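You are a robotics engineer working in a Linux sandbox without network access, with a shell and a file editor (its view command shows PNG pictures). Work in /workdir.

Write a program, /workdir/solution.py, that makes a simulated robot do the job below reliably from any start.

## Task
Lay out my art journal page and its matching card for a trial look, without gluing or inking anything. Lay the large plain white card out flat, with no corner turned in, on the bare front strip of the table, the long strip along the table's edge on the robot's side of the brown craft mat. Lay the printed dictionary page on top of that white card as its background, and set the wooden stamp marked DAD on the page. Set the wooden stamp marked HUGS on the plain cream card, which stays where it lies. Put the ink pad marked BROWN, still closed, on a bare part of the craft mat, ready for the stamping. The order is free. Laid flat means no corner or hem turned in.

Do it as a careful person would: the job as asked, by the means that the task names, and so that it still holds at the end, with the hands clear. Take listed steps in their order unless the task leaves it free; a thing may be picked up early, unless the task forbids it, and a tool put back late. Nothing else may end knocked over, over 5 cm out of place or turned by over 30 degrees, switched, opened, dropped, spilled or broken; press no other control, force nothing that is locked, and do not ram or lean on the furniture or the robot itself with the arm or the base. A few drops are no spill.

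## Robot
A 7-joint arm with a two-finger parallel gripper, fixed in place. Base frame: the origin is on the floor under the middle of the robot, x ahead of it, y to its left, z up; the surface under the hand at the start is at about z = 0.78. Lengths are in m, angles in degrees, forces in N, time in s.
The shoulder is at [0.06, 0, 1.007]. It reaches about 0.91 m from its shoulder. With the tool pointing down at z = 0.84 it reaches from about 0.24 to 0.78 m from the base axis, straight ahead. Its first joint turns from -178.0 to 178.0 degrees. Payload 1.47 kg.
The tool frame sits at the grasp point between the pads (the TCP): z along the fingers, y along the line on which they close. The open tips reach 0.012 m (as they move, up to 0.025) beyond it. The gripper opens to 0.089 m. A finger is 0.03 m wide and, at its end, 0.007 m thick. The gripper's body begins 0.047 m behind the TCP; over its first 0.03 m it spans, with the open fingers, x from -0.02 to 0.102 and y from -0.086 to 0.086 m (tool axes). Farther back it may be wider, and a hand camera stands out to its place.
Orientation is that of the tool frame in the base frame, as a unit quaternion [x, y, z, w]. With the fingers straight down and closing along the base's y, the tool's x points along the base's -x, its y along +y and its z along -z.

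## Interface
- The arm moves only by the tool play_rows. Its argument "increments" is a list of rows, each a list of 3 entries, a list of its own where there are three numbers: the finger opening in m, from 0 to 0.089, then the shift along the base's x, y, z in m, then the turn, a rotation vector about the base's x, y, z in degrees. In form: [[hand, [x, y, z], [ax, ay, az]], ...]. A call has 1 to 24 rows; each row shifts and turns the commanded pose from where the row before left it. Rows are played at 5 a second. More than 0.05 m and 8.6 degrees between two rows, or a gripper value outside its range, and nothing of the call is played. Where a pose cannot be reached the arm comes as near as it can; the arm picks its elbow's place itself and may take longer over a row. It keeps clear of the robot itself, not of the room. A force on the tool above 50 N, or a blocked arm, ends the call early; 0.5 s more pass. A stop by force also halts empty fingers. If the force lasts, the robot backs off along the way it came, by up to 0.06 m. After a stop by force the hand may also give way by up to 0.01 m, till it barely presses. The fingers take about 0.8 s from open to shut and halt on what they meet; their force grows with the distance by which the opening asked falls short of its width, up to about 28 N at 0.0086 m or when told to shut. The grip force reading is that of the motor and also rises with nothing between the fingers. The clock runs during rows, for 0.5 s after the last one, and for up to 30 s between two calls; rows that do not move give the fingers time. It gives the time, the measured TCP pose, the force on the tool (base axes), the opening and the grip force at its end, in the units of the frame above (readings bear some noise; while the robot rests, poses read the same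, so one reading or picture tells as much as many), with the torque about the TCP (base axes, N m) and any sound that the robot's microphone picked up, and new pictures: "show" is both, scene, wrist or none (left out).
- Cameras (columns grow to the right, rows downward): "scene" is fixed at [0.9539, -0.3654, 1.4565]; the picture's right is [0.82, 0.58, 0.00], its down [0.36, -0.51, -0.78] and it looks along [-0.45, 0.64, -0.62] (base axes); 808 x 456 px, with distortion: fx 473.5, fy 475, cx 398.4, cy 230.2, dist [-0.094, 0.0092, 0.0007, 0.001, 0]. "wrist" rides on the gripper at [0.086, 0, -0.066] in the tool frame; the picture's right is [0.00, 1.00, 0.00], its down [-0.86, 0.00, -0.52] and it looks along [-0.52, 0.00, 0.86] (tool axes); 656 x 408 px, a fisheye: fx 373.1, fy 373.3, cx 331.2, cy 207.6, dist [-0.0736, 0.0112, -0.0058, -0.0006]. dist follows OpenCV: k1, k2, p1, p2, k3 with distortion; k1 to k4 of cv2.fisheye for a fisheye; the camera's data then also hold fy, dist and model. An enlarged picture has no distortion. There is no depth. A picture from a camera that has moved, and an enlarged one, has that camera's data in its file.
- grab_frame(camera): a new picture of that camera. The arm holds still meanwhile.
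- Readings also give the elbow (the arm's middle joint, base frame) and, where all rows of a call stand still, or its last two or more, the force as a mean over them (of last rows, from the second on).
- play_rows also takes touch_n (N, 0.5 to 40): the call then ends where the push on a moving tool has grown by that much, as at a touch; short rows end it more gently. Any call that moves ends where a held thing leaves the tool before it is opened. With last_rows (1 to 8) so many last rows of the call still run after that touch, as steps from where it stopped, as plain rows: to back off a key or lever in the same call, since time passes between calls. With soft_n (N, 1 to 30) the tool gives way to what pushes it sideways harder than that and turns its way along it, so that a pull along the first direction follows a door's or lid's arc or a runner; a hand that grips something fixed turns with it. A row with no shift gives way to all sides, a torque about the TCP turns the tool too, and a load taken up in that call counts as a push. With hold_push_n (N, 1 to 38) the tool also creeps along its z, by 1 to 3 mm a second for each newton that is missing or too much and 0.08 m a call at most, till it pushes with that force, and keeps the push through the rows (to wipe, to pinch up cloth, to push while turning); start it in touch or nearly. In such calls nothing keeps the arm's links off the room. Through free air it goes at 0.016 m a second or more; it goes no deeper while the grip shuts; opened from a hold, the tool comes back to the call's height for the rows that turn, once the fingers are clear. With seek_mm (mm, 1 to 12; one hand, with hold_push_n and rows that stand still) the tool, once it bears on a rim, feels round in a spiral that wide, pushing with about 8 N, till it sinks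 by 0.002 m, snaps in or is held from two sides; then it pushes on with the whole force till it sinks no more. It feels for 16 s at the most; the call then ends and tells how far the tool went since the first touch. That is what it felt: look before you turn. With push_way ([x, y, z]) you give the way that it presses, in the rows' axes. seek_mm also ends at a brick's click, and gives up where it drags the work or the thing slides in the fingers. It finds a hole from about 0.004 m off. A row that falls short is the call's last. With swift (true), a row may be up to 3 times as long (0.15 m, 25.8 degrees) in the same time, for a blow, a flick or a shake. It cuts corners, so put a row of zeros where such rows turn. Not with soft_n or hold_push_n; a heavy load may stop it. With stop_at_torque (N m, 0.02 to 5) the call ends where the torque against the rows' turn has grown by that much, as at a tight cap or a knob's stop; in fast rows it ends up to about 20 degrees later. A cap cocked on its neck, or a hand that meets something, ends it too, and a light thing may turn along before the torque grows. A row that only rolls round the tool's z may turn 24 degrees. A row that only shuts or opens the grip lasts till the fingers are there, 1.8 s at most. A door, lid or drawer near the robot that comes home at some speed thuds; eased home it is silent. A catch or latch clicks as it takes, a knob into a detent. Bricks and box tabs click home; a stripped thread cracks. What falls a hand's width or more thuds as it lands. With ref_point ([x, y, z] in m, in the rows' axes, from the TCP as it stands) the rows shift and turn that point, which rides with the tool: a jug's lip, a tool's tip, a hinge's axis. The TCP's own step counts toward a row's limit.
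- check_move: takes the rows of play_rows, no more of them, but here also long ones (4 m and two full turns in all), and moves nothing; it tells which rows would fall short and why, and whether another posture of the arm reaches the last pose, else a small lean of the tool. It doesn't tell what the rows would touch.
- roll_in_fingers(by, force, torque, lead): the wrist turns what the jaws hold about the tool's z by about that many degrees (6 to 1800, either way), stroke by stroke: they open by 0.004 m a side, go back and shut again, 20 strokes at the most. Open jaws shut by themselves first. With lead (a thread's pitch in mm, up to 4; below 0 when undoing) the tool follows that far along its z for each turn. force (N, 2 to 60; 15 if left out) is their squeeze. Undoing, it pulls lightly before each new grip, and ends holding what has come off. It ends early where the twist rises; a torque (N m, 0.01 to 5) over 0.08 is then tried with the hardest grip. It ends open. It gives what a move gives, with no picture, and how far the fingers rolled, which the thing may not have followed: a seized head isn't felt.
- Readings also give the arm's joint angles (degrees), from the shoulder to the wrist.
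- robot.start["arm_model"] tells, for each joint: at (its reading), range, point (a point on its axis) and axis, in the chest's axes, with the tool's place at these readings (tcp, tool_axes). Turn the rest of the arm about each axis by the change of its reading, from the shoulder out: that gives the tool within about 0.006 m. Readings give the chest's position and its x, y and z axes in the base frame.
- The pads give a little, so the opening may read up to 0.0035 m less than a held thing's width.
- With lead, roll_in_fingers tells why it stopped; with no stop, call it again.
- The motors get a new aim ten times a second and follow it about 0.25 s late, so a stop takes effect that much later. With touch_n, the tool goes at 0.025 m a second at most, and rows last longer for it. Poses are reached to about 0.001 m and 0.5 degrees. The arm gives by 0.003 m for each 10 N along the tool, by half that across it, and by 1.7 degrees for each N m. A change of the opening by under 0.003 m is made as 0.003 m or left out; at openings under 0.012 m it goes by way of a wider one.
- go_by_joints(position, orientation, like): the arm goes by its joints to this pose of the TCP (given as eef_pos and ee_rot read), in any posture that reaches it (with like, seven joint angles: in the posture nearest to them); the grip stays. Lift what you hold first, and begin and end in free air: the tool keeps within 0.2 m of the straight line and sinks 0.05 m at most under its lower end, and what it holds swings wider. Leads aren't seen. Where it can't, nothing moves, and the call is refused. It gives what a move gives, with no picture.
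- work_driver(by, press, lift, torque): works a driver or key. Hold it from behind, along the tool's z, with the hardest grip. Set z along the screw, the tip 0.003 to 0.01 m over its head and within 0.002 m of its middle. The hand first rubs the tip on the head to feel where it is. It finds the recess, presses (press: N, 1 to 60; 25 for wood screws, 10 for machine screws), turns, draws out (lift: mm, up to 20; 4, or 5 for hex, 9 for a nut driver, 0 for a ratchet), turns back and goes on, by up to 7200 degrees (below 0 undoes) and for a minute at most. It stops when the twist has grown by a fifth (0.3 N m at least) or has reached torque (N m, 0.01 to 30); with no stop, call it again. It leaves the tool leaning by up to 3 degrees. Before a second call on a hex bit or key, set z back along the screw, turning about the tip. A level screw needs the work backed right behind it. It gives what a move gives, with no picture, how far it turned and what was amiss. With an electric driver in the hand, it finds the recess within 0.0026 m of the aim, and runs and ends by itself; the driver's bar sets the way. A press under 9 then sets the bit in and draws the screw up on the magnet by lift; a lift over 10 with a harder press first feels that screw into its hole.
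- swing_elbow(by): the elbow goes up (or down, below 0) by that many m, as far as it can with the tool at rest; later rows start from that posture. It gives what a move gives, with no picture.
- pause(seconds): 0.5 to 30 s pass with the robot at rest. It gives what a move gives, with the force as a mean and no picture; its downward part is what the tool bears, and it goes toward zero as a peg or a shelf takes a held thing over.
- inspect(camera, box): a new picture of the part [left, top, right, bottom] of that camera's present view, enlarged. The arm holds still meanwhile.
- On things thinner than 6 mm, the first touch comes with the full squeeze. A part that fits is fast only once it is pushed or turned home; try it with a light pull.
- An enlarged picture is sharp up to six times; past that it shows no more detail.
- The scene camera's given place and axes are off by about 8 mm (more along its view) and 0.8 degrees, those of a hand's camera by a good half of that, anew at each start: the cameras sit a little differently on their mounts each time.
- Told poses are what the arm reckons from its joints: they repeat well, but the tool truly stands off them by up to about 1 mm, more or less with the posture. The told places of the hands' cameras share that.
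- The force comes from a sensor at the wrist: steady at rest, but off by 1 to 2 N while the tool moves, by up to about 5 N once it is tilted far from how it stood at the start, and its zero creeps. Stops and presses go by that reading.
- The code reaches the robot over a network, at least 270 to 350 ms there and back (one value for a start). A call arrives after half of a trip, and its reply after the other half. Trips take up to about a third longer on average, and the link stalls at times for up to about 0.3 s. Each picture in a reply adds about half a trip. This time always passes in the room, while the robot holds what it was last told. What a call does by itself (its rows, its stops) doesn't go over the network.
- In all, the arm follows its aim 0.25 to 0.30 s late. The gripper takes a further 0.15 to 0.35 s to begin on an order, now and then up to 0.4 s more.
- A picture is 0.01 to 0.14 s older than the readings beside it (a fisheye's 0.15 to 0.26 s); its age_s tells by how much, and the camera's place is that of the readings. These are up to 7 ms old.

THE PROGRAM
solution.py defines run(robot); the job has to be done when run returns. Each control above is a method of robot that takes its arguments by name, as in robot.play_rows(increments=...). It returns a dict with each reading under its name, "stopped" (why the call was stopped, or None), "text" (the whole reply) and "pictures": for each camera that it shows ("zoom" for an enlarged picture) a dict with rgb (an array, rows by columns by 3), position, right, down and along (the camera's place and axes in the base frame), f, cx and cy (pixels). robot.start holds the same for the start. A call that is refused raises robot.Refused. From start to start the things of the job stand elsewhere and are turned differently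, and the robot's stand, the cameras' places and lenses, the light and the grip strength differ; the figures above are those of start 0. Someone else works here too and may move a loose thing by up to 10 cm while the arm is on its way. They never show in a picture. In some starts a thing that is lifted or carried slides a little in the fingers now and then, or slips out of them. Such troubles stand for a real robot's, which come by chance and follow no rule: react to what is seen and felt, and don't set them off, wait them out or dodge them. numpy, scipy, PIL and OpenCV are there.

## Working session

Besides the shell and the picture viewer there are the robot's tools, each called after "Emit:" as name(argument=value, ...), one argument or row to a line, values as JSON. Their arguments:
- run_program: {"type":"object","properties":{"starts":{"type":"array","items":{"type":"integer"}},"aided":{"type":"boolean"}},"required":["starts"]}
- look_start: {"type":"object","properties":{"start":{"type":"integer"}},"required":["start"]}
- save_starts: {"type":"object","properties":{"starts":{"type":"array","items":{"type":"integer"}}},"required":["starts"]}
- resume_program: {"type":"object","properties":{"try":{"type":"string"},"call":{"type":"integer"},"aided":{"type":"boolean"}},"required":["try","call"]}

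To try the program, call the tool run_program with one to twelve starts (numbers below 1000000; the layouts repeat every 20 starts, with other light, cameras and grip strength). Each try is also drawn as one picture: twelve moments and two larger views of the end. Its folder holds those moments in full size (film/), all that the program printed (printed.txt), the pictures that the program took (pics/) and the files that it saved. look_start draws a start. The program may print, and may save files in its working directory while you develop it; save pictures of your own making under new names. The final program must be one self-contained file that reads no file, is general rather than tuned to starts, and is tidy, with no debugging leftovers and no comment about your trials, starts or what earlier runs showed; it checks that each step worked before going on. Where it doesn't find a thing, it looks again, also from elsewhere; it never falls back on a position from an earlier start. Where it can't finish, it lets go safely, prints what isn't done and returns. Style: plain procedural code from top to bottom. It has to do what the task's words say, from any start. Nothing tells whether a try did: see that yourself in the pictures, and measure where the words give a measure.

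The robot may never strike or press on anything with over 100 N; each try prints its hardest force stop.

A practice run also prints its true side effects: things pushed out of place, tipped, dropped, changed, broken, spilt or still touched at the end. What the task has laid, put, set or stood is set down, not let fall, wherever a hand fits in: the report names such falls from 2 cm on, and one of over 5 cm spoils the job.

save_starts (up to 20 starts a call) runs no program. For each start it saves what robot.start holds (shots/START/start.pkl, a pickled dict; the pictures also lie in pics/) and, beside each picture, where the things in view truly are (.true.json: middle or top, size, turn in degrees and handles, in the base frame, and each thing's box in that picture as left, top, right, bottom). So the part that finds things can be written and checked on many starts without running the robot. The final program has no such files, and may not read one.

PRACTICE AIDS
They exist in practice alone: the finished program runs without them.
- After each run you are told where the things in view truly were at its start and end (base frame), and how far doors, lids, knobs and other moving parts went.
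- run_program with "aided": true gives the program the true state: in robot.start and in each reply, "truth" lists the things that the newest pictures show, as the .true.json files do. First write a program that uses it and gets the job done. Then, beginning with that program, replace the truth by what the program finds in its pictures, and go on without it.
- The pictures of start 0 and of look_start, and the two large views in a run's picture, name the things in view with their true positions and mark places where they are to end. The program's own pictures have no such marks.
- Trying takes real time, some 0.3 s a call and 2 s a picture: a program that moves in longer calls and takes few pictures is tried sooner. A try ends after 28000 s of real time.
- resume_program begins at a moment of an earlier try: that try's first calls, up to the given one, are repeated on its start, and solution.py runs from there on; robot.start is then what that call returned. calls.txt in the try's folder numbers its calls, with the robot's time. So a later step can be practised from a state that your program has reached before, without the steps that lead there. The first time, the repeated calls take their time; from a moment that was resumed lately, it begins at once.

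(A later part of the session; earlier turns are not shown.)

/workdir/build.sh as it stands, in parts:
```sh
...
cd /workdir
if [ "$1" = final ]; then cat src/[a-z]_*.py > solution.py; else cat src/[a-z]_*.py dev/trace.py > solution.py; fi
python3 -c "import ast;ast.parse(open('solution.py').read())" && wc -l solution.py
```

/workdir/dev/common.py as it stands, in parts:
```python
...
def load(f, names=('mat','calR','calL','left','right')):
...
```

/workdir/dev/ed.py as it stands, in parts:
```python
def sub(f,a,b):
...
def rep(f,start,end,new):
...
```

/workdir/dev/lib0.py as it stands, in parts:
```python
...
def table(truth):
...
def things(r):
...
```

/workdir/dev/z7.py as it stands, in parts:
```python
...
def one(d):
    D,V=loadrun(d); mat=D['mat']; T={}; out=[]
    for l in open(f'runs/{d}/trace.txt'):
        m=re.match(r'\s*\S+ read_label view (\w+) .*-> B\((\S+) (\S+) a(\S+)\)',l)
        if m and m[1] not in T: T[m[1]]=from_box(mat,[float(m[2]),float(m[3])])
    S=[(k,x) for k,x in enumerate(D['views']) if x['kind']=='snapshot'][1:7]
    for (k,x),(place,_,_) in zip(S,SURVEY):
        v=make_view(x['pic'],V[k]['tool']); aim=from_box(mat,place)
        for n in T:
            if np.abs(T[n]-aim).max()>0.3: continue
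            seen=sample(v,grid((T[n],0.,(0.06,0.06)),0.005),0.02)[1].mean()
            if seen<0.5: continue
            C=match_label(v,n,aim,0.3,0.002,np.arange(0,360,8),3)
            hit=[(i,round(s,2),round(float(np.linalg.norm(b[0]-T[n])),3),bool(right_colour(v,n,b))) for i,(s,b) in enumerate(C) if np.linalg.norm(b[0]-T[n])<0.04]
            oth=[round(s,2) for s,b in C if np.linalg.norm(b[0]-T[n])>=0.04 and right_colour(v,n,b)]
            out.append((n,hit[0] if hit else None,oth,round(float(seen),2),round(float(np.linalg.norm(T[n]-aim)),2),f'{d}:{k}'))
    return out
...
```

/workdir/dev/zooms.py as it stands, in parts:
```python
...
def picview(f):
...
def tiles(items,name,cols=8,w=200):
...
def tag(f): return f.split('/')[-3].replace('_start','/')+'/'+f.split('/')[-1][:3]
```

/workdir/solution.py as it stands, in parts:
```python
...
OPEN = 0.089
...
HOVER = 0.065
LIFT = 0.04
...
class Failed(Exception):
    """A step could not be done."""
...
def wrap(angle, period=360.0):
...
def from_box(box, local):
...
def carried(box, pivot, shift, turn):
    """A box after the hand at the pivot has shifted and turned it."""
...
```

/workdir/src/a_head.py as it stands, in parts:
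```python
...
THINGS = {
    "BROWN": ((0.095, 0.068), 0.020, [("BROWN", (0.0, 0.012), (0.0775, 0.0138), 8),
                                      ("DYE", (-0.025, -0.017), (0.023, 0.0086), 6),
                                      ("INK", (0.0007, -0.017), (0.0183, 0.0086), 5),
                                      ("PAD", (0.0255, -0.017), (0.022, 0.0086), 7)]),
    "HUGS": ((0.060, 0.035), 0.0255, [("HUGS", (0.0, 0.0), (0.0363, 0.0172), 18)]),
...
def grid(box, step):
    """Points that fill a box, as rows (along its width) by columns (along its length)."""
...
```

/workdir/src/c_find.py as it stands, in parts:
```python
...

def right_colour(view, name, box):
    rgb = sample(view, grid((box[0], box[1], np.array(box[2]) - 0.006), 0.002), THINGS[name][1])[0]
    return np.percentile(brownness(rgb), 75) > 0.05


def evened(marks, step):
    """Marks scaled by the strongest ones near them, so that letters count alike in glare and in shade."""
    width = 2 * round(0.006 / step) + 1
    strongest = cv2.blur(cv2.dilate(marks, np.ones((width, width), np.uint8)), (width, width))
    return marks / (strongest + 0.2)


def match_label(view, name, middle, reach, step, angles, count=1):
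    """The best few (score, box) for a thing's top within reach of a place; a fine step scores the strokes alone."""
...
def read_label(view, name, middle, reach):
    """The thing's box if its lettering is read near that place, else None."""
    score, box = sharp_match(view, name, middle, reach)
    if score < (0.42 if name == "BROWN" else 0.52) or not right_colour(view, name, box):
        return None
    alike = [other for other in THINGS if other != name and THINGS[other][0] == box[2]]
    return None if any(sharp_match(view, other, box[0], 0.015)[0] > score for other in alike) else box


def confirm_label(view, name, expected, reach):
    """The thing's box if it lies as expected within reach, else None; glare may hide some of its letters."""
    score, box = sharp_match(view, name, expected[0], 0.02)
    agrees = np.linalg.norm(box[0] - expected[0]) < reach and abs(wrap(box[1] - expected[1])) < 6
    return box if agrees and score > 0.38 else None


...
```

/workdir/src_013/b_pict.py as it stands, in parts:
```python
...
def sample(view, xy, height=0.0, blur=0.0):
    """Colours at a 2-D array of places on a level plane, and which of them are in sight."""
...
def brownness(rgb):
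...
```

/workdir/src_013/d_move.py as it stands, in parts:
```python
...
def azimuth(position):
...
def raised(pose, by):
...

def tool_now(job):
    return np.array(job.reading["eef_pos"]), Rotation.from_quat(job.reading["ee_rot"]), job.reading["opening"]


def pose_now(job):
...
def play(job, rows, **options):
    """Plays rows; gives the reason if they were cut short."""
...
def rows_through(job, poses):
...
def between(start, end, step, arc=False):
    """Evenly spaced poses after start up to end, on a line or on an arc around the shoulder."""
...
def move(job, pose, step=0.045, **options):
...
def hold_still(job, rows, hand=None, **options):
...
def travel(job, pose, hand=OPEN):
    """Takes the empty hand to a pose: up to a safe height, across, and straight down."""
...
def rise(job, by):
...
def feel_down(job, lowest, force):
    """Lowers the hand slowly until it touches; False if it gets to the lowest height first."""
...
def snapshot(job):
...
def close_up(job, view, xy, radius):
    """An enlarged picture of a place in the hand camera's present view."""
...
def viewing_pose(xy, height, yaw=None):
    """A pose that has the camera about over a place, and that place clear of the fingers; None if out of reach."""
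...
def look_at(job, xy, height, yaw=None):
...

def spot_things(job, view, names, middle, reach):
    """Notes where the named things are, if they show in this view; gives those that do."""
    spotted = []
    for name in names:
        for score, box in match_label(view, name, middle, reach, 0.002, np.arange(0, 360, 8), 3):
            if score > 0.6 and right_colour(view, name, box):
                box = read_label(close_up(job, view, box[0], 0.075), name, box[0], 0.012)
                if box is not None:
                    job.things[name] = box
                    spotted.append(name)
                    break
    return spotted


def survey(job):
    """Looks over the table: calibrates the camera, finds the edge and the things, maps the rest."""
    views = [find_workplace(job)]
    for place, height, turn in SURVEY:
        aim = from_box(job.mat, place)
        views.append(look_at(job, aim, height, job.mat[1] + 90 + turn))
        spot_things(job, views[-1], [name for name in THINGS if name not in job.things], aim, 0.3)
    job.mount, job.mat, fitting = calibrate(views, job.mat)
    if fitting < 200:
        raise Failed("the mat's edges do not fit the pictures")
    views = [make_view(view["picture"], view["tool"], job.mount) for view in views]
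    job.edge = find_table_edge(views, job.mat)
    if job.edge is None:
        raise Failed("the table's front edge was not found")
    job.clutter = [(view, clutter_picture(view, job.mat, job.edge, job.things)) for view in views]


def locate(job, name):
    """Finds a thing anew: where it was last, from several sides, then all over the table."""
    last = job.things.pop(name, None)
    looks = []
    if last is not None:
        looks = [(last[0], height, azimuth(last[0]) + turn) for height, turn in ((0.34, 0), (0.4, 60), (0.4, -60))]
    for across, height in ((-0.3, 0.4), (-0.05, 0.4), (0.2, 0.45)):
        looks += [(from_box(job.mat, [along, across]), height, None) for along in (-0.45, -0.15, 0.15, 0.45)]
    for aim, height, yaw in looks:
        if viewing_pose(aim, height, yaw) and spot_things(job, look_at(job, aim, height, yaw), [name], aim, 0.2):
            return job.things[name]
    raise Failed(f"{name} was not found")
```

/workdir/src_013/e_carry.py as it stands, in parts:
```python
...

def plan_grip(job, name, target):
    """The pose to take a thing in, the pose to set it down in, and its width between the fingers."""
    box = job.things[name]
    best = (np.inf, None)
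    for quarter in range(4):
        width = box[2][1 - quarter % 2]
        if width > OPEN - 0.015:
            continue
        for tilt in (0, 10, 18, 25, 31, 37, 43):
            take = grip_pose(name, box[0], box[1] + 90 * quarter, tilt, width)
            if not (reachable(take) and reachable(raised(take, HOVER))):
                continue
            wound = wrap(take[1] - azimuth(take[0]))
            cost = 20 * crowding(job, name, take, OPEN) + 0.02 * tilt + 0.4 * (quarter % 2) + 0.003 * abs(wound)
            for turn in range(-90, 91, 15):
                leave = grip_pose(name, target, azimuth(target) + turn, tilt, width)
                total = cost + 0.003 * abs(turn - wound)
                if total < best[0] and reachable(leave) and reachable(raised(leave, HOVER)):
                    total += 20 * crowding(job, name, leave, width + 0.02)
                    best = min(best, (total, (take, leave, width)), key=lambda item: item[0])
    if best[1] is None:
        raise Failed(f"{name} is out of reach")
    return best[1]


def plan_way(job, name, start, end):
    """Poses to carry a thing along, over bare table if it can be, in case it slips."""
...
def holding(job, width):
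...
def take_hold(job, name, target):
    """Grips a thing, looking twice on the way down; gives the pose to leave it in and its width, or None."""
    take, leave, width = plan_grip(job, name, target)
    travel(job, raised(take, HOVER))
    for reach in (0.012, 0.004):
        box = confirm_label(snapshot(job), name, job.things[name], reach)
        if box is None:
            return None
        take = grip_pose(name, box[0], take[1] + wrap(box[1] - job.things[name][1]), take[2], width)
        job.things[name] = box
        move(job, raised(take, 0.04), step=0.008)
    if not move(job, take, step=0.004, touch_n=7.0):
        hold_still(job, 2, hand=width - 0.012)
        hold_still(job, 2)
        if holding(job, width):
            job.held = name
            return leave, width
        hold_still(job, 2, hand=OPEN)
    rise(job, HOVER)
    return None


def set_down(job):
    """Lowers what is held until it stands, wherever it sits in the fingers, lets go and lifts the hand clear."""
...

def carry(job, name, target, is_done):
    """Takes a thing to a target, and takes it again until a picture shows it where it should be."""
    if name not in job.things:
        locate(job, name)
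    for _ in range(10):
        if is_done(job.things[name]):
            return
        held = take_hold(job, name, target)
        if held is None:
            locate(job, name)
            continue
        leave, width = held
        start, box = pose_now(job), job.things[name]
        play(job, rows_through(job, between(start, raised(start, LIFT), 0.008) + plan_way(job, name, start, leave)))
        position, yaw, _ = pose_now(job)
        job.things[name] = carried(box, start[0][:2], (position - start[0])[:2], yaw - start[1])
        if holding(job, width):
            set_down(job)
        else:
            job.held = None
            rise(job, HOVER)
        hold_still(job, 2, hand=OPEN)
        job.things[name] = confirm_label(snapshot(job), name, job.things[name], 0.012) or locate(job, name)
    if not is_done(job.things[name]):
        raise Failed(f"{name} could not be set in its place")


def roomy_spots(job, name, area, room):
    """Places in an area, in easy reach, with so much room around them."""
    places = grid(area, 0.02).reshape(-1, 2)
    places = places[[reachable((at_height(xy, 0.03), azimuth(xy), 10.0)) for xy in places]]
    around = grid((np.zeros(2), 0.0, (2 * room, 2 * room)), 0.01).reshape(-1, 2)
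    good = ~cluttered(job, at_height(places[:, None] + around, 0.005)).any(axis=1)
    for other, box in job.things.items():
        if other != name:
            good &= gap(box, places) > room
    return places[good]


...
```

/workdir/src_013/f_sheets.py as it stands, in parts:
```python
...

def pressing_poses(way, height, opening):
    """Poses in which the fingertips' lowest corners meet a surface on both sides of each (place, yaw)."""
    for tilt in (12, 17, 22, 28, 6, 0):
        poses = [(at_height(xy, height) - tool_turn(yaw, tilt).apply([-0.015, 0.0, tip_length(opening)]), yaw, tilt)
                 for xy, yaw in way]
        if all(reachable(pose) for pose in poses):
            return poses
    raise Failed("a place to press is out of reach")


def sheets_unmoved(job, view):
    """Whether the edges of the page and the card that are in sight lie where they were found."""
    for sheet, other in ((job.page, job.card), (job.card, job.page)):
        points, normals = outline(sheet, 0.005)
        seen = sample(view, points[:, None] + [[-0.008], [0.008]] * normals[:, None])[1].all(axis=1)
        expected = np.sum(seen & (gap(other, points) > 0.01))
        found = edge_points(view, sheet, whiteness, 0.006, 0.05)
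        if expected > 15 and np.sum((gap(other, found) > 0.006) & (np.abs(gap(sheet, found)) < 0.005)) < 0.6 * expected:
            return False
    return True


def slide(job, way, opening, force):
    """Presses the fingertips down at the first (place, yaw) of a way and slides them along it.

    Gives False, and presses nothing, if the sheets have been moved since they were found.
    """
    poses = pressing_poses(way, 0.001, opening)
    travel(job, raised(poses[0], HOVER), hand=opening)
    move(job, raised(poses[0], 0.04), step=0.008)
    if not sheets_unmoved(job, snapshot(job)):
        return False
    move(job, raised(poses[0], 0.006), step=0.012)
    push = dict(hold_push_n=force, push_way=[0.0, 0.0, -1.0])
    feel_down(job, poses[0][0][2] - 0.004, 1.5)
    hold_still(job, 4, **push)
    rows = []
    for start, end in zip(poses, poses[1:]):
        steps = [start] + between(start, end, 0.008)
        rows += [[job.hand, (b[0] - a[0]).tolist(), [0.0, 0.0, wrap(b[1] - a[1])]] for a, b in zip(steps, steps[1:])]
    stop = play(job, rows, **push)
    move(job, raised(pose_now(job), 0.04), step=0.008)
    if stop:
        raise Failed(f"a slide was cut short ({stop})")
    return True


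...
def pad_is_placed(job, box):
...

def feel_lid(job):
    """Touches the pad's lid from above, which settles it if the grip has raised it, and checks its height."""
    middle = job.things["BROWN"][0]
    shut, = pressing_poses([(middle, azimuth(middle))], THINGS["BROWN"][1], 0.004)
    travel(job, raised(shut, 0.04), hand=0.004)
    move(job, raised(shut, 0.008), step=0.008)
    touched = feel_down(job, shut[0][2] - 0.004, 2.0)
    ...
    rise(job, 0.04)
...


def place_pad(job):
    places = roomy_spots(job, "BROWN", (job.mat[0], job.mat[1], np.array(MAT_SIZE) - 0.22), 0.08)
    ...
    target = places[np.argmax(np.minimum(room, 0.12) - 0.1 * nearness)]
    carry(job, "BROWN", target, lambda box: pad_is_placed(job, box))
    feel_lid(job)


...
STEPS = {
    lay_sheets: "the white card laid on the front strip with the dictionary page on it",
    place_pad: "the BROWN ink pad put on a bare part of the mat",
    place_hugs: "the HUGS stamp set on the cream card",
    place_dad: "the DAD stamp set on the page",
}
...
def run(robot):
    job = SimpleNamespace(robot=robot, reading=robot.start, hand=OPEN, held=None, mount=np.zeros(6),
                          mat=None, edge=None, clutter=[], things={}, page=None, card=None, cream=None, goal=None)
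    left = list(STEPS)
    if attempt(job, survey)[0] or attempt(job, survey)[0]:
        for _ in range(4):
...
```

```bash
cd /workdir && cat > dev/z8.py <<'EOF'
exec(open('/workdir/dev/zooms.py').read())
Q=pickle.load(open('dev/z4.pkl','rb'))
print(len(Q))
def col(v,name,box):
    rgb = sample(v, grid((box[0], box[1], np.array(box[2]) - 0.006), 0.002), THINGS[name][1])[0]
    return float(np.percentile(brownness(rgb), 75))
for n in THINGS:
    P=sorted((round(col(picview(f),n,o[n][1]),3),round(o[n][0],2),tag(f)) for f,t,o in Q if t==n)
    print(n,len(P),P[:6],P[len(P)//2])
    N=sorted(((round(o[n][0],2),round(col(picview(f),n,o[n][1]),3),str(t),tag(f)) for f,t,o in Q if t is None),reverse=True)
    print('  neg',N[:8])
EOF
python3 dev/z8.py; head -20 dev/vw.py
```

```text
171
BROWN 36 [(0.062, 0.77, '011/2/007'), (0.07, 0.8, '007/16/013'), (0.07, 0.82, '006/16/010'), (0.071, 0.82, '007/16/014'), (0.073, 0.56, '013/310/241'), (0.08, 0.73, '009/12/013')] (0.135, 0.57, '009/0/006')
  neg [(0.23, -0.201, 'None', '011/2/039'), (0.23, -0.278, 'None', '011/14/055'), (0.23, -0.278, 'None', '011/14/052'), (0.19, 0.188, 'None', '013/313/265'), (0.19, 0.125, 'None', '011/14/047'), (0.19, 0.066, 'None', '013/309/219'), (0.18, 0.124, 'None', '012/212/008'), (0.18, 0.124, 'None', '012/212/007')]
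HUGS 26 [(0.101, 0.68, '010/114/008'), (0.102, 0.67, '013/310/173'), (0.102, 0.68, '013/310/163'), (0.102, 0.68, '013/310/190'), (0.102, 0.69, '013/310/181'), (0.103, 0.67, '013/310/240')] (0.12, 0.66, '006/0/008')
  neg [(0.27, 0.002, 'None', '011/14/055'), (0.26, 0.067, 'None', '011/2/039'), (0.25, 0.002, 'None', '011/14/052'), (0.23, 0.17, 'None', '011/2/048'), (0.23, 0.147, 'None', '011/2/049'), (0.23, 0.147, 'None', '011/2/042'), (0.23, 0.147, 'None', '011/2/038'), (0.23, 0.085, 'None', '011/14/063')]
DAD 47 [(0.027, 0.64, '007/0/081'), (0.037, 0.58, '012/200/060'), (0.037, 0.58, '012/200/062'), (0.047, 0.63, '007/0/046'), (0.048, 0.63, '009/0/047'), (0.049, 0.62, '007/0/045')] (0.091, 0.61, '009/0/087')
  neg [(0.31, 0.214, 'None', '011/2/036'), (0.26, 0.08, 'None', '013/309/219'), (0.25, 0.063, 'None', '013/313/159'), (0.25, 0.028, 'None', '011/2/039'), (0.25, -0.03, 'None', '011/14/052'), (0.24, 0.063, 'None', '013/313/157'), (0.24, -0.028, 'None', '011/14/055'), (0.23, 0.211, 'None', '011/2/037')]
import sys, pickle, glob, numpy as np, cv2
sys.path.insert(0,'/workdir/dev')
exec(''.join(open(f).read() for f in sorted(glob.glob('/workdir/src/[a-z]_*.py'))))
def loadrun(d):
    D=pickle.load(open(f'/workdir/runs/{d}/views.pkl','rb'))
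    V=[make_view(v['pic'],(v['tool'][0],Rotation.from_quat(v['tool'][1]),v['tool'][2]),D['mount']) for v in D['views']]
    return D,V
def sheet(imgs,name,cols=2,w=656):
    ims=[cv2.resize(np.ascontiguousarray(i).astype(np.uint8),(w,int(w*i.shape[0]/i.shape[1]))) for i in imgs]
    h=max(i.shape[0] for i in ims); rows=(len(ims)+cols-1)//cols
    out=np.zeros((rows*h,cols*w,3),np.uint8)
    for k,i in enumerate(ims): out[k//cols*h:k//cols*h+i.shape[0],k%cols*w:(k%cols+1)*w]=i
    cv2.imwrite(f'/workdir/v/{name}.png',out[...,::-1])
if __name__=='__main__':
    imgs=[]
    for a in sys.argv[2:]:
        d,ks=a.split(':'); D,V=loadrun(d)
        imgs+=[V[int(k)]['rgb'] for k in ks.split(',')]
    sheet(imgs,sys.argv[1])
```

```bash
cd /workdir && cat > dev/z9.py <<'EOF'
exec(open('/workdir/dev/zooms.py').read())
Q=pickle.load(open('dev/z4.pkl','rb'))
N=sorted([(max(o[n][0] for n in THINGS),f,o) for f,t,o in Q if t is None],key=lambda x:-x[0])[:16]
tiles([(f,' '.join('%.2f'%o[n][0] for n in THINGS)) for s,f,o in N],'z9',8,150)
EOF
python3 dev/z9.py
```

```text
(no output)
```

View /workdir/v/z9.png

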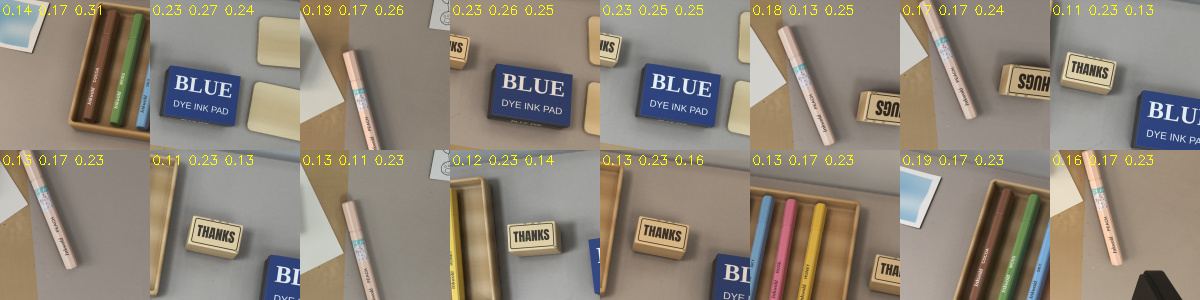

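```bash
cd /workdir && cat > /tmp/e1.py <<'EOF'
exec(open('dev/ed.py').read())
c='src/c_find.py'; d='src/d_move.py'; e='src/e_carry.py'; f='src/f_sheets.py'
rep(c,'def right_colour','def evened','')
sub(c,'''    if score < (0.42 if name == "BROWN" else 0.52) or not right_colour(view, name, box):''','''    if score < (0.42 if name == "BROWN" else 0.52):''')
sub(c,'score > 0.38','score > 0.33')
rep(d,'def spot_things','def survey','''def spot_things(job, view, names, middle, reach):
    """Notes where the named things are, if they show in this view; gives those that do."""
    spotted = []
    for name in names:
        for score, rough in match_label(view, name, middle, reach, 0.002, np.arange(0, 360, 8), 3):
            box = read_label(close_up(job, view, rough[0], 0.09), name, rough[0], 0.035) if score > 0.55 else None
            if box is not None:
                job.things[name] = box
                spotted.append(name)
                break
    return spotted


''')
s=open(d).read(); i=s.index('def locate')
open(d,'w').write(s[:i]+'''def locate(job, name):
    """Finds a thing anew: where it was last, from several sides, then in two sweeps over the table."""
    last = job.things.pop(name, None)
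    looks = [] if last is None else [(last[0], 0.34, 0), (last[0], 0.4, 60), (last[0], 0.4, -60)]
    for across in (-0.3, -0.05, 0.2):
        looks += [(from_box(job.mat, [along, across]), 0.42, 0) for along in (-0.45, -0.15, 0.15, 0.45)]
    for across in (-0.18, -0.38):
        looks += [(from_box(job.mat, [along, across]), 0.46, 50) for along in (0.55, 0.3, 0.0, -0.3, -0.55)]
    for aim, height, turn in looks:
        yaw = azimuth(aim) + turn
        if viewing_pose(aim, height, yaw) and spot_things(job, look_at(job, aim, height, yaw), [name], aim, 0.3):
            return job.things[name]
    raise Failed(f"{name} was not found")


''')
s=open(f).read(); i=s.index('def pressing_poses'); j=s.index('def sheets_unmoved'); pp=s[i:j]
open(f,'w').write(s[:i]+s[j:])
sub(d,'def tool_now',pp+'def tool_now')
rep(f,'def feel_lid','def place_pad','')
sub(f,'''    carry(job, "BROWN", target, lambda box: pad_is_placed(job, box))
    feel_lid(job)
''','''    carry(job, "BROWN", target, lambda box: pad_is_placed(job, box))
''')
sub(f,'''held=None, mount=np.zeros(6),
                          mat=None,''','''held=None, lid_shut=True, mount=np.zeros(6),
                          mat=None,''')
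sub(e,'''    if not move(job, take, step=0.004, touch_n=7.0):
''','''    job.lid_shut = job.lid_shut and name != "BROWN"
    if not move(job, take, step=0.004, touch_n=7.0):
''')
rep(e,'def carry(','def roomy_spots','''def shut_lid(job):
    """Touches the pad's lid from above, which settles it if a grip or a fall has raised it, and checks its height."""
    for _ in range(3):
        middle = job.things["BROWN"][0]
        shut, = pressing_poses([(middle, azimuth(middle))], THINGS["BROWN"][1], 0.004)
        travel(job, raised(shut, 0.05), hand=0.004)
        touched = move(job, raised(shut, 0.008), step=0.004, touch_n=5.0) or feel_down(job, shut[0][2] - 0.004, 2.5)
        job.lid_shut = touched and pose_now(job)[0][2] < shut[0][2] + 0.004
        rise(job, 0.05)
        if job.lid_shut:
            return
        locate(job, "BROWN")
    raise Failed("the ink pad's lid was not felt where a shut lid would be")


def carry_once(job, name, target):
    """Takes a thing to a target, and finds it again there or wherever it has got to."""
    held = take_hold(job, name, target)
    if held is None:
        locate(job, name)
        return
    leave, width = held
    start, box = pose_now(job), job.things[name]
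    play(job, rows_through(job, between(start, raised(start, LIFT), 0.008) + plan_way(job, name, start, leave)))
    position, yaw, _ = pose_now(job)
    job.things[name] = carried(box, start[0][:2], (position - start[0])[:2], yaw - start[1])
    if holding(job, width):
        set_down(job)
    else:
        job.held = None
        rise(job, HOVER)
    hold_still(job, 2, hand=OPEN)
    job.things[name] = confirm_label(snapshot(job), name, job.things[name], 0.012) or locate(job, name)


def carry(job, name, target, is_done):
    """Takes a thing to a target until a picture shows it where it should be."""
    if name not in job.things:
        locate(job, name)
    for _ in range(10):
        if name == "BROWN" and not job.lid_shut:
            shut_lid(job)
        if is_done(job.things[name]):
            return
        carry_once(job, name, target)
    raise Failed(f"{name} could not be set in its place")


''')
sub('dev/trace.py','feel_lid','shut_lid')
EOF
python3 /tmp/e1.py && ./build.sh && awk 'length>120' solution.py | head -5 | cut -c1-100; grep -n "right_colour\|feel_lid" src/*
sed -i 's/,bool(right_colour(v,n,b))/,True/; s/ and right_colour(v,n,b)//' dev/z7.py; time python3 dev/z7.py
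```

```text
1303 solution.py
    if isinstance(x, tuple) and len(x) == 3 and isinstance(x[0], np.ndarray) and x[0].shape in ((2,)
    if isinstance(x, np.ndarray) and x.shape == (2,) and j is not None and j.mat is not None: return
            if r or k: _log('    play', len(a[1]), {x: y for x, y in k.items() if x != 'push_way'}, 
            _VIEWS.append(dict(pic=r['picture'], tool=(r['tool'][0], r['tool'][1].as_quat(), r['tool
            if abs(q0[2]) > 30: _log('   ', name, np.round(q0).astype(int), np.round(a[0].reading['j
BROWN 76 hit 71 score pct [0.58 0.67 0.75 0.79 0.85] others [0.59 0.62 0.64 0.65] rank>0 2 wrong colour 0
   missed [(1.0, 0.3, '009_start5:1'), (0.69, 0.28, '012_start200:8'), (0.52, 0.25, '012_start201:5'), (1.0, 0.3, '012_start205:1'), (0.76, 0.29, '012_start220:6')]
   low [((1, 0.58, 0.019, True), 0.92, 0.32, '010_start109:10'), ((1, 0.61, 0.006, True), 1.0, 0.21, '012_start202:1'), ((0, 0.62, 0.034, True), 0.61, 0.23, '010_start113:4'), ((0, 0.66, 0.007, True), 0.81, 0.28, '009_start0:6')]
HUGS 53 hit 53 score pct [0.52 0.69 0.72 0.75 0.79] others [0.54 0.56 0.58 0.65] rank>0 1 wrong colour 0
   missed []
   low [((0, 0.52, 0.025, True), 0.66, 0.22, '012_start201:4'), ((1, 0.63, 0.003, True), 1.0, 0.33, '010_start110:8'), ((0, 0.69, 0.008, True), 0.88, 0.19, '010_start102:4'), ((0, 0.69, 0.007, True), 0.72, 0.18, '010_start111:6')]
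DAD 82 hit 76 score pct [0.58 0.65 0.72 0.76 0.8 ] others [0.55 0.57 0.58 0.64] rank>0 0 wrong colour 0
   missed [(1.0, 0.34, '009_start1:7'), (1.0, 0.41, '010_start110:6'), (1.0, 0.24, '010_start111:10'), (1.0, 0.23, '010_start118:8'), (1.0, 0.36, '012_start201:6'), (1.0, 0.35, '012_start221:6')]
   low [((0, 0.58, 0.008, True), 0.5, 0.26, '009_start6:9'), ((0, 0.6, 0.01, True), 1.0, 0.19, '012_start212:9'), ((0, 0.64, 0.005, True), 0.66, 0.2, '010_start102:8'), ((0, 0.64, 0.02, True), 1.0, 0.27, '010_start114:7')]
real	0m13.925s
user	0m23.152s
sys	0m2.583s
```

```bash
cd /workdir && python3 dev/vw.py m 010_start111:10 010_start118:8 009_start5:1 012_start205:1 && python3 -c "
import cv2; i=cv2.imread('v/m.png'); cv2.imwrite('v/m.png',cv2.resize(i,None,fx=.75,fy=.75,interpolation=cv2.INTER_AREA))"
```

```text
(no output)
```

View /workdir/v/m.png

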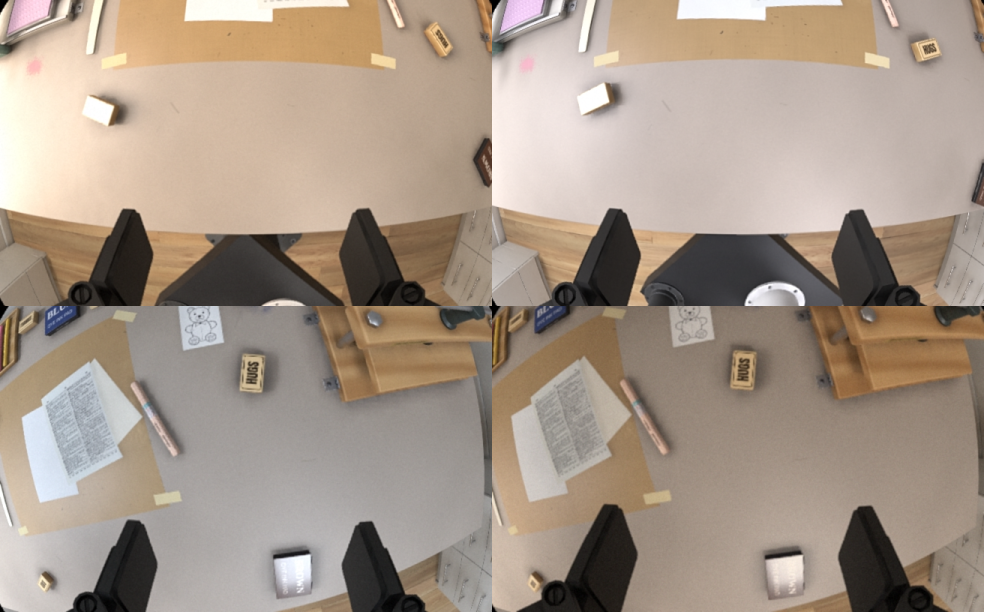

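```bash
cd /workdir && cat > /tmp/e2.py <<'EOF'
exec(open('dev/ed.py').read())
c='src/c_find.py'; d='src/d_move.py'; e='src/e_carry.py'; f='src/f_sheets.py'
sub(e,'''def plan_grip(job, name, target):''','''def times_missed(job, pose):
    """How often a grip like this one came to nothing; glare may hide a label from one side only."""
    return sum(np.linalg.norm(pose[0] - other[0]) < 0.03 and np.hypot(wrap(pose[1] - other[1]), pose[2] - other[2]) < 15
               for other in job.missed)


def plan_grip(job, name, target):''')
sub(e,'''0.003 * abs(wound)
''','''0.003 * abs(wound)
            cost += 0.6 * times_missed(job, take)
''')
sub(e,'''        if box is None:
            return None
''','''        if box is None:
            job.missed.append(take)
            return None
''')
sub(e,'''        hold_still(job, 2, hand=OPEN)
    rise(job, HOVER)
    return None''','''        hold_still(job, 2, hand=OPEN)
    job.missed.append(take)
    rise(job, HOVER)
    return None''')
sub(f,'''    if not sheets_unmoved(job, snapshot(job)):
        return False
''','''    if job.second_looks < 2 and not sheets_unmoved(job, snapshot(job)):
        job.second_looks += 1
        return False
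    job.second_looks = 0
''')
sub(f,'''    Gives False, and presses nothing, if the sheets have been moved since they were found.
''','''    Gives False, and presses nothing, if the sheets seem to have moved and need a second look.
''')
rep(f,'    job = SimpleNamespace(','    left = list(STEPS)\n    if attempt','''    job = SimpleNamespace(robot=robot, reading=robot.start, hand=OPEN, held=None, mount=np.zeros(6),
                          mat=None, edge=None, clutter=[], things={}, missed=[], lid_shut=True,
                          page=None, card=None, cream=None, goal=None, second_looks=0)
''')
EOF
python3 /tmp/e2.py && ./build.sh final && awk 'length>120' solution.py; python3 -m pyflakes solution.py 2>&1 | head; ./build.sh
```

```text
1266 solution.py
python3.13: No module named pyflakes
1315 solution.py
```

Emit:
run_program(
  starts=[313,308,104,102,332,338],
)

```text
start 313: the program ran to its end; ended at 354 s after 191 calls; force stops 0; side effects: none; picture: runs/014_start313/film.png
truly, at the start (base frame, m): white journal card middle [0.475, 0.559, 0.781], its own corners [[0.353, 0.541, 0.781], [0.447, 0.438, 0.781], [0.597, 0.576, 0.781], [0.502, 0.679, 0.781]], 100% lying open; table front strip top [0.29, 0.29, 0.78], turned -45.0 degrees; dictionary page middle [0.569, 0.502, 0.781], its own corners [[0.447, 0.469, 0.781], [0.571, 0.375, 0.783], [0.691, 0.536, 0.783], [0.569, 0.629, 0.781]], 100% lying open; rubber stamp middle [0.232, 0.417, 0.793], turned -108.0 degrees; rubber stamp middle [0.699, 0.262, 0.793], turned 121.0 degrees; cream card panel middle [0.623, 0.468, 0.781], its own corners [[0.546, 0.407, 0.781], [0.652, 0.374, 0.781], [0.701, 0.528, 0.781], [0.595, 0.562, 0.781]], 100% lying open; ink pad middle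 [0.579, -0.138, 0.788], turned 135.0 degrees; craft mat top [0.509, 0.552, 0.78], turned -45.0 degrees; burnisher middle [0.256, 0.688, 0.783], turned 42.0 degrees
truly, at the end (base frame, m): white journal card middle [0.296, 0.301, 0.78], its own corners [[0.274, 0.422, 0.78], [0.175, 0.324, 0.781], [0.317, 0.18, 0.78], [0.417, 0.278, 0.78]], 100% lying open; table front strip top [0.29, 0.29, 0.78], turned -45.0 degrees; dictionary page middle [0.29, 0.298, 0.781], its own corners [[0.273, 0.423, 0.781], [0.164, 0.312, 0.783], [0.308, 0.173, 0.783], [0.416, 0.282, 0.781]], 100% lying open; rubber stamp middle [0.292, 0.3, 0.793], turned -127.0 degrees; rubber stamp middle [0.622, 0.467, 0.794], turned -155.0 degrees; cream card panel middle [0.623, 0.468, 0.781], its own corners [[0.546, 0.407, 0.781], [0.652, 0.374, 0.781], [0.701, 0.528, 0.781], [0.595, 0.562, 0.781]], 100% lying open; ink pad middle [0.451, 0.509, 0.789], turned -157.0 degrees; craft mat top [0.509, 0.552, 0.78], turned -45.0 degrees; brown ink pad lid middle [0.451, 0.509, 0.798], turned to -0.0 degrees (shut 0.0, open 105.0); marker middle [0.66, 0.348, 0.787], turned -28.0 degrees; marker cap middle [0.688, 0.401, 0.787], turned -28.0 degrees; burnisher middle [0.256, 0.688, 0.783], turned 42.0 degrees; glue stick cap middle [0.396, 0.827, 0.863], turned -45.0 degrees; glue stick middle [0.396, 0.827, 0.823], turned -45.0 degrees
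truly, parts that move: screw handle turns from 0 (shut) to 360 (open) degrees: 0 at the start, 0 to 0 on the way, 0 at the end; brown ink pad lid turns from 0 (shut) to 105 (open) degrees: -0 at the start, -0 to -0 on the way, -0 at the end; press crank turns from 0 (shut) to 360 (open) degrees: -0 at the start, -0 to -0 on the way, -0 at the end; blue ink pad lid turns from 0 (shut) to 105 (open) degrees: -0 at the start, -0 to -0 on the way, -0 at the end; embossing folder turns from 0 (shut) to 97 (open) degrees: -0 at the start, -0 to -0 on the way, -0 at the end; press carriage slides from 0 (shut) to 265 (open) mm: -0 at the start, -0 to -0 on the way, -0 at the end
The trial layout is done.

start 308: the program ran to its end; ended at 348 s after 186 calls; force stops 0; side effects: none; picture: runs/014_start308/film.png
truly, at the start (base frame, m): white journal card middle [0.475, 0.559, 0.781], its own corners [[0.353, 0.541, 0.781], [0.447, 0.438, 0.781], [0.597, 0.576, 0.781], [0.502, 0.679, 0.781]], 100% lying open; table front strip top [0.29, 0.29, 0.78], turned -45.0 degrees; dictionary page middle [0.569, 0.502, 0.781], its own corners [[0.447, 0.469, 0.781], [0.571, 0.375, 0.783], [0.691, 0.536, 0.783], [0.569, 0.629, 0.781]], 100% lying open; rubber stamp middle [0.034, 0.498, 0.793], turned 43.0 degrees; rubber stamp middle [0.744, 0.281, 0.793], turned -60.0 degrees; cream card panel middle [0.623, 0.468, 0.781], its own corners [[0.546, 0.407, 0.781], [0.652, 0.374, 0.781], [0.701, 0.528, 0.781], [0.595, 0.562, 0.781]], 100% lying open; ink pad middle [0.411, 0.243, 0.788], turned -2.0 degrees; craft mat top [0.509, 0.552, 0.78], turned -45.0 degrees; burnisher middle [0.256, 0.688, 0.783], turned 42.0 degrees; press crank middle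 [-0.001, 0.876, 0.891], turned to -0.0 degrees (shut 0.0, open 360.0)
truly, at the end (base frame, m): white journal card middle [0.296, 0.303, 0.78], its own corners [[0.27, 0.423, 0.78], [0.174, 0.321, 0.781], [0.321, 0.182, 0.78], [0.417, 0.284, 0.78]], 100% lying open; table front strip top [0.29, 0.29, 0.78], turned -45.0 degrees; dictionary page middle [0.29, 0.294, 0.781], its own corners [[0.276, 0.42, 0.781], [0.164, 0.313, 0.783], [0.304, 0.169, 0.783], [0.415, 0.274, 0.781]], 100% lying open; rubber stamp middle [0.291, 0.296, 0.793], turned 7.0 degrees; rubber stamp middle [0.624, 0.467, 0.794], turned -35.0 degrees; cream card panel middle [0.624, 0.468, 0.781], its own corners [[0.546, 0.408, 0.781], [0.652, 0.374, 0.781], [0.701, 0.528, 0.781], [0.595, 0.562, 0.781]], 100% lying open; ink pad middle [0.456, 0.508, 0.789], turned 7.0 degrees; craft mat top [0.509, 0.552, 0.78], turned -45.0 degrees; brown ink pad lid middle [0.456, 0.508, 0.798], turned to -0.0 degrees (shut 0.0, open 105.0)
truly, parts that move: press crank turns from 0 (shut) to 360 (open) degrees: -0 at the start, -0 to -0 on the way, -0 at the end; brown ink pad lid turns from 0 (shut) to 105 (open) degrees: -0 at the start, -0 to -0 on the way, -0 at the end; screw handle turns from 0 (shut) to 360 (open) degrees: 0 at the start, 0 to 0 on the way, 0 at the end; blue ink pad lid turns from 0 (shut) to 105 (open) degrees: -0 at the start, -0 to -0 on the way, -0 at the end; embossing folder turns from 0 (shut) to 97 (open) degrees: -0 at the start, -0 to -0 on the way, -0 at the end; press carriage slides from 0 (shut) to 265 (open) mm: -0 at the start, -0 to -0 on the way, -0 at the end
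The trial layout is done.

start 104: the program ran to its end; ended at 395 s after 218 calls; force stops 0; side effects: none; picture: runs/014_start104/film.png
truly, at the start (base frame, m): white journal card middle [0.404, 0.558, 0.781], its own corners [[0.282, 0.541, 0.781], [0.376, 0.438, 0.781], [0.526, 0.576, 0.781], [0.431, 0.679, 0.781]], 100% lying open; table front strip top [0.219, 0.29, 0.78], turned -45.0 degrees; dictionary page middle [0.498, 0.502, 0.781], its own corners [[0.376, 0.469, 0.781], [0.5, 0.375, 0.783], [0.62, 0.536, 0.783], [0.498, 0.629, 0.781]], 100% lying open; rubber stamp middle [0.116, 0.488, 0.793], turned -27.0 degrees; rubber stamp middle [0.567, 0.207, 0.793], turned -45.0 degrees; cream card panel middle [0.552, 0.468, 0.781], its own corners [[0.475, 0.407, 0.781], [0.581, 0.374, 0.781], [0.63, 0.528, 0.781], [0.524, 0.562, 0.781]], 100% lying open; ink pad middle [0.361, 0.124, 0.788], turned 171.0 degrees; craft mat top [0.438, 0.552, 0.78], turned -45.0 degrees; burnisher middle [0.185, 0.688, 0.783], turned 42.0 degrees
truly, at the end (base frame, m): white journal card middle [0.226, 0.307, 0.78], its own corners [[0.203, 0.428, 0.78], [0.105, 0.328, 0.781], [0.249, 0.186, 0.78], [0.347, 0.285, 0.78]], 100% lying open; table front strip top [0.219, 0.29, 0.78], turned -45.0 degrees; dictionary page middle [0.216, 0.299, 0.781], its own corners [[0.199, 0.425, 0.781], [0.09, 0.314, 0.784], [0.234, 0.174, 0.783], [0.342, 0.283, 0.781]], 100% lying open; rubber stamp middle [0.215, 0.296, 0.793], turned -43.0 degrees; rubber stamp middle [0.553, 0.468, 0.794], turned -17.0 degrees; cream card panel middle [0.552, 0.468, 0.781], its own corners [[0.475, 0.407, 0.781], [0.581, 0.374, 0.781], [0.63, 0.528, 0.781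], [0.524, 0.562, 0.781]], 100% lying open; ink pad middle [0.384, 0.51, 0.789], turned -137.0 degrees; craft mat top [0.438, 0.552, 0.78], turned -45.0 degrees; brown ink pad lid middle [0.384, 0.51, 0.798], turned to -0.0 degrees (shut 0.0, open 105.0); marker middle [0.589, 0.348, 0.787], turned -28.0 degrees; marker cap middle [0.617, 0.401, 0.787], turned -28.0 degrees; burnisher middle [0.185, 0.688, 0.783], turned 42.0 degrees; glue stick cap middle [0.325, 0.827, 0.863], turned -45.0 degrees; glue stick middle [0.325, 0.827, 0.823], turned -45.0 degrees
truly, parts that move: brown ink pad lid turns from 0 (shut) to 105 (open) degrees: -0 at the start, -0 to 0.1 on the way, -0 at the end; screw handle turns from 0 (shut) to 360 (open) degrees: 0 at the start, 0 to 0 on the way, 0 at the end; press crank turns from 0 (shut) to 360 (open) degrees: -0 at the start, -0 to -0 on the way, -0 at the end; blue ink pad lid turns from 0 (shut) to 105 (open) degrees: -0 at the start, -0 to -0 on the way, -0 at the end; embossing folder turns from 0 (shut) to 97 (open) degrees: -0 at the start, -0 to -0 on the way, -0 at the end; press carriage slides from 0 (shut) to 265 (open) mm: -0 at the start, -0 to -0 on the way, -0 at the end; press roller turns from 0 (shut) to 360 (open) degrees: -0 at the start, -0 to -0 on the way, -0 at the end; press platen slides from 0 (shut) to 41 (open) mm: 0 at the start, 0 to 0 on the way, 0 at the end
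The trial layout is done.

start 102: the program ran to its end; ended at 345 s after 185 calls; force stops 0; side effects: none; picture: runs/014_start102/film.png
truly, at the start (base frame, m): white journal card middle [0.51, 0.523, 0.781], its own corners [[0.388, 0.506, 0.781], [0.482, 0.403, 0.781], [0.632, 0.54, 0.781], [0.537, 0.643, 0.781]], 100% lying open; table front strip top [0.325, 0.255, 0.78], turned -45.0 degrees; dictionary page middle [0.604, 0.467, 0.781], its own corners [[0.482, 0.433, 0.781], [0.606, 0.339, 0.783], [0.726, 0.501, 0.783], [0.604, 0.593, 0.781]], 100% lying open; rubber stamp middle [0.32, 0.359, 0.793], turned -160.0 degrees; rubber stamp middle [0.778, 0.099, 0.793], turned 175.0 degrees; cream card panel middle [0.659, 0.432, 0.781], its own corners [[0.581, 0.372, 0.781], [0.687, 0.338, 0.781], [0.736, 0.493, 0.781], [0.63, 0.526, 0.781]], 100% lying open; ink pad middle [0.611, 0.031, 0.788], turned -10.0 degrees; craft mat top [0.544, 0.516, 0.78], turned -45.0 degrees; brown ink pad lid middle [0.611, 0.031, 0.798], turned to -0.0 degrees (shut 0.0, open 105.0)
truly, at the end (base frame, m): white journal card middle [0.334, 0.27, 0.78], its own corners [[0.313, 0.392, 0.78], [0.213, 0.294, 0.781], [0.356, 0.149, 0.78], [0.455, 0.247, 0.78]], 100% lying open; table front strip top [0.325, 0.255, 0.78], turned -45.0 degrees; dictionary page middle [0.33, 0.266, 0.781], its own corners [[0.312, 0.391, 0.781], [0.203, 0.281, 0.783], [0.347, 0.141, 0.783], [0.455, 0.25, 0.781]], 100% lying open; rubber stamp middle [0.334, 0.266, 0.793], turned -165.0 degrees; rubber stamp middle [0.659, 0.43, 0.794], turned -159.0 degrees; cream card panel middle [0.659, 0.433, 0.781], its own corners [[0.582, 0.372, 0.781], [0.688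, 0.339, 0.781], [0.736, 0.493, 0.781], [0.631, 0.527, 0.781]], 100% lying open; ink pad middle [0.491, 0.473, 0.789], turned 32.0 degrees; craft mat top [0.544, 0.516, 0.78], turned -45.0 degrees; brown ink pad lid middle [0.491, 0.473, 0.798], turned to -0.0 degrees (shut 0.0, open 105.0); marker middle [0.695, 0.313, 0.787], turned -28.0 degrees; burnisher middle [0.291, 0.653, 0.783], turned 42.0 degrees; marker cap middle [0.723, 0.366, 0.787], turned -28.0 degrees; glue stick cap middle [0.431, 0.792, 0.863], turned -45.0 degrees; glue stick middle [0.431, 0.792, 0.823], turned -45.0 degrees
truly, parts that move: brown ink pad lid turns from 0 (shut) to 105 (open) degrees: -0 at the start, -0 to 0.4 on the way, -0 at the end; screw handle turns from 0 (shut) to 360 (open) degrees: 0 at the start, 0 to 0 on the way, 0 at the end; press platen slides from 0 (shut) to 41 (open) mm: 0 at the start, 0 to 0 on the way, 0 at the end; press crank turns from 0 (shut) to 360 (open) degrees: -0 at the start, -0 to -0 on the way, -0 at the end; blue ink pad lid turns from 0 (shut) to 105 (open) degrees: -0 at the start, -0 to -0 on the way, -0 at the end; embossing folder turns from 0 (shut) to 97 (open) degrees: -0 at the start, -0 to -0 on the way, -0 at the end; press carriage slides from 0 (shut) to 265 (open) mm: -0 at the start, -0 to -0 on the way, -0 at the end
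The trial layout is done.

start 332: the program ran to its end; ended at 385 s after 192 calls; force stops 0; side effects: none; picture: runs/014_start332/film.png
truly, at the start (base frame, m): white journal card middle [0.475, 0.559, 0.781], its own corners [[0.353, 0.541, 0.781], [0.447, 0.438, 0.781], [0.597, 0.576, 0.781], [0.502, 0.679, 0.781]], 100% lying open; table front strip top [0.29, 0.29, 0.78], turned -45.0 degrees; dictionary page middle [0.569, 0.502, 0.781], its own corners [[0.447, 0.469, 0.781], [0.571, 0.375, 0.783], [0.691, 0.536, 0.783], [0.569, 0.629, 0.781]], 100% lying open; rubber stamp middle [0.198, 0.506, 0.793], turned 137.0 degrees; rubber stamp middle [0.794, 0.079, 0.793], turned -162.0 degrees; cream card panel middle [0.623, 0.468, 0.781], its own corners [[0.546, 0.407, 0.781], [0.652, 0.374, 0.781], [0.701, 0.528, 0.781], [0.595, 0.562, 0.781]], 100% lying open; ink pad middle [0.511, -0.046, 0.788], turned -102.0 degrees; craft mat top [0.509, 0.552, 0.78], turned -45.0 degrees; marker middle [0.66, 0.348, 0.787], turned -28.0 degrees; marker cap middle [0.688, 0.401, 0.787], turned -28.0 degrees
truly, at the end (base frame, m): white journal card middle [0.301, 0.308, 0.78], its own corners [[0.277, 0.429, 0.78], [0.179, 0.33, 0.781], [0.324, 0.187, 0.78], [0.422, 0.287, 0.78]], 100% lying open; table front strip top [0.29, 0.29, 0.78], turned -45.0 degrees; dictionary page middle [0.296, 0.304, 0.781], its own corners [[0.278, 0.429, 0.781], [0.169, 0.318, 0.783], [0.315, 0.179, 0.783], [0.422, 0.289, 0.781]], 100% lying open; rubber stamp middle [0.296, 0.302, 0.793], turned 112.0 degrees; rubber stamp middle [0.625, 0.468, 0.794], turned -126.0 degrees; cream card panel middle [0.622, 0.467, 0.781], its own corners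 [[0.544, 0.407, 0.781], [0.65, 0.373, 0.781], [0.699, 0.527, 0.781], [0.594, 0.561, 0.781]], 100% lying open; ink pad middle [0.453, 0.51, 0.789], turned -38.0 degrees; craft mat top [0.509, 0.552, 0.78], turned -45.0 degrees; brown ink pad lid middle [0.453, 0.51, 0.798], turned to -0.0 degrees (shut 0.0, open 105.0)
truly, parts that move: screw handle turns from 0 (shut) to 360 (open) degrees: 0 at the start, 0 to 0 on the way, 0 at the end; brown ink pad lid turns from 0 (shut) to 105 (open) degrees: -0 at the start, -0 to -0 on the way, -0 at the end; press platen slides from 0 (shut) to 41 (open) mm: 0 at the start, 0 to 0 on the way, 0 at the end; press crank turns from 0 (shut) to 360 (open) degrees: -0 at the start, -0 to -0 on the way, -0 at the end; blue ink pad lid turns from 0 (shut) to 105 (open) degrees: -0 at the start, -0 to -0 on the way, -0 at the end; embossing folder turns from 0 (shut) to 97 (open) degrees: -0 at the start, -0 to -0 on the way, -0 at the end; press carriage slides from 0 (shut) to 265 (open) mm: -0 at the start, -0 to -0 on the way, -0 at the end
The trial layout is done.

start 338: the program ran to its end; ended at 314 s after 159 calls; force stops 0; side effects: none; picture: runs/014_start338/film.png
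truly, at the start (base frame, m): white journal card middle [0.439, 0.523, 0.781], its own corners [[0.317, 0.506, 0.781], [0.412, 0.403, 0.781], [0.561, 0.54, 0.781], [0.467, 0.643, 0.781]], 100% lying open; table front strip top [0.254, 0.255, 0.78], turned -45.0 degrees; dictionary page middle [0.534, 0.467, 0.781], its own corners [[0.412, 0.433, 0.781], [0.535, 0.339, 0.783], [0.655, 0.501, 0.783], [0.533, 0.593, 0.781]], 100% lying open; rubber stamp middle [0.133, 0.513, 0.793], turned -27.0 degrees; rubber stamp middle [0.617, 0.18, 0.793], turned -23.0 degrees; cream card panel middle [0.588, 0.432, 0.781], its own corners [[0.51, 0.372, 0.781], [0.616, 0.338, 0.781], [0.665, 0.493, 0.781], [0.559, 0.526, 0.781]], 100% lying open; ink pad middle [0.595, -0.177, 0.788], turned -151.0 degrees; craft mat top [0.474, 0.516, 0.78], turned -45.0 degrees; burnisher middle [0.221, 0.653, 0.783], turned 42.0 degrees
truly, at the end (base frame, m): white journal card middle [0.26, 0.269, 0.78], its own corners [[0.236, 0.39, 0.78], [0.138, 0.291, 0.781], [0.283, 0.148, 0.78], [0.381, 0.248, 0.78]], 100% lying open; table front strip top [0.254, 0.255, 0.78], turned -45.0 degrees; dictionary page middle [0.251, 0.261, 0.781], its own corners [[0.234, 0.386, 0.781], [0.125, 0.276, 0.783], [0.269, 0.136, 0.783], [0.377, 0.245, 0.781]], 100% lying open; rubber stamp middle [0.25, 0.258, 0.793], turned -51.0 degrees; rubber stamp middle [0.588, 0.432, 0.794], turned -6.0 degrees; cream card panel middle [0.587, 0.433, 0.781], its own corners [[0.51, 0.372, 0.781], [0.616, 0.339, 0.781], [0.665, 0.493, 0.781], [0.559, 0.527, 0.781]], 100% lying open; ink pad middle [0.416, 0.477, 0.789], turned -82.0 degrees; craft mat top [0.474, 0.516, 0.78], turned -45.0 degrees; brown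 ink pad lid middle [0.416, 0.477, 0.798], turned to -0.0 degrees (shut 0.0, open 105.0)
truly, parts that move: screw handle turns from 0 (shut) to 360 (open) degrees: 0 at the start, 0 to 0 on the way, 0 at the end; brown ink pad lid turns from 0 (shut) to 105 (open) degrees: -0 at the start, -0 to -0 on the way, -0 at the end; press crank turns from 0 (shut) to 360 (open) degrees: -0 at the start, -0 to -0 on the way, -0 at the end; blue ink pad lid turns from 0 (shut) to 105 (open) degrees: -0 at the start, -0 to -0 on the way, -0 at the end; press platen slides from 0 (shut) to 41 (open) mm: 0 at the start, 0 to 0 on the way, 0 at the end; embossing folder turns from 0 (shut) to 97 (open) degrees: -0 at the start, -0 to -0 on the way, -0 at the end; press carriage slides from 0 (shut) to 265 (open) mm: -0 at the start, -0 to -0 on the way, -0 at the end; press roller turns from 0 (shut) to 360 (open) degrees: -0 at the start, -0 to -0 on the way, -0 at the end
The trial layout is done.
```

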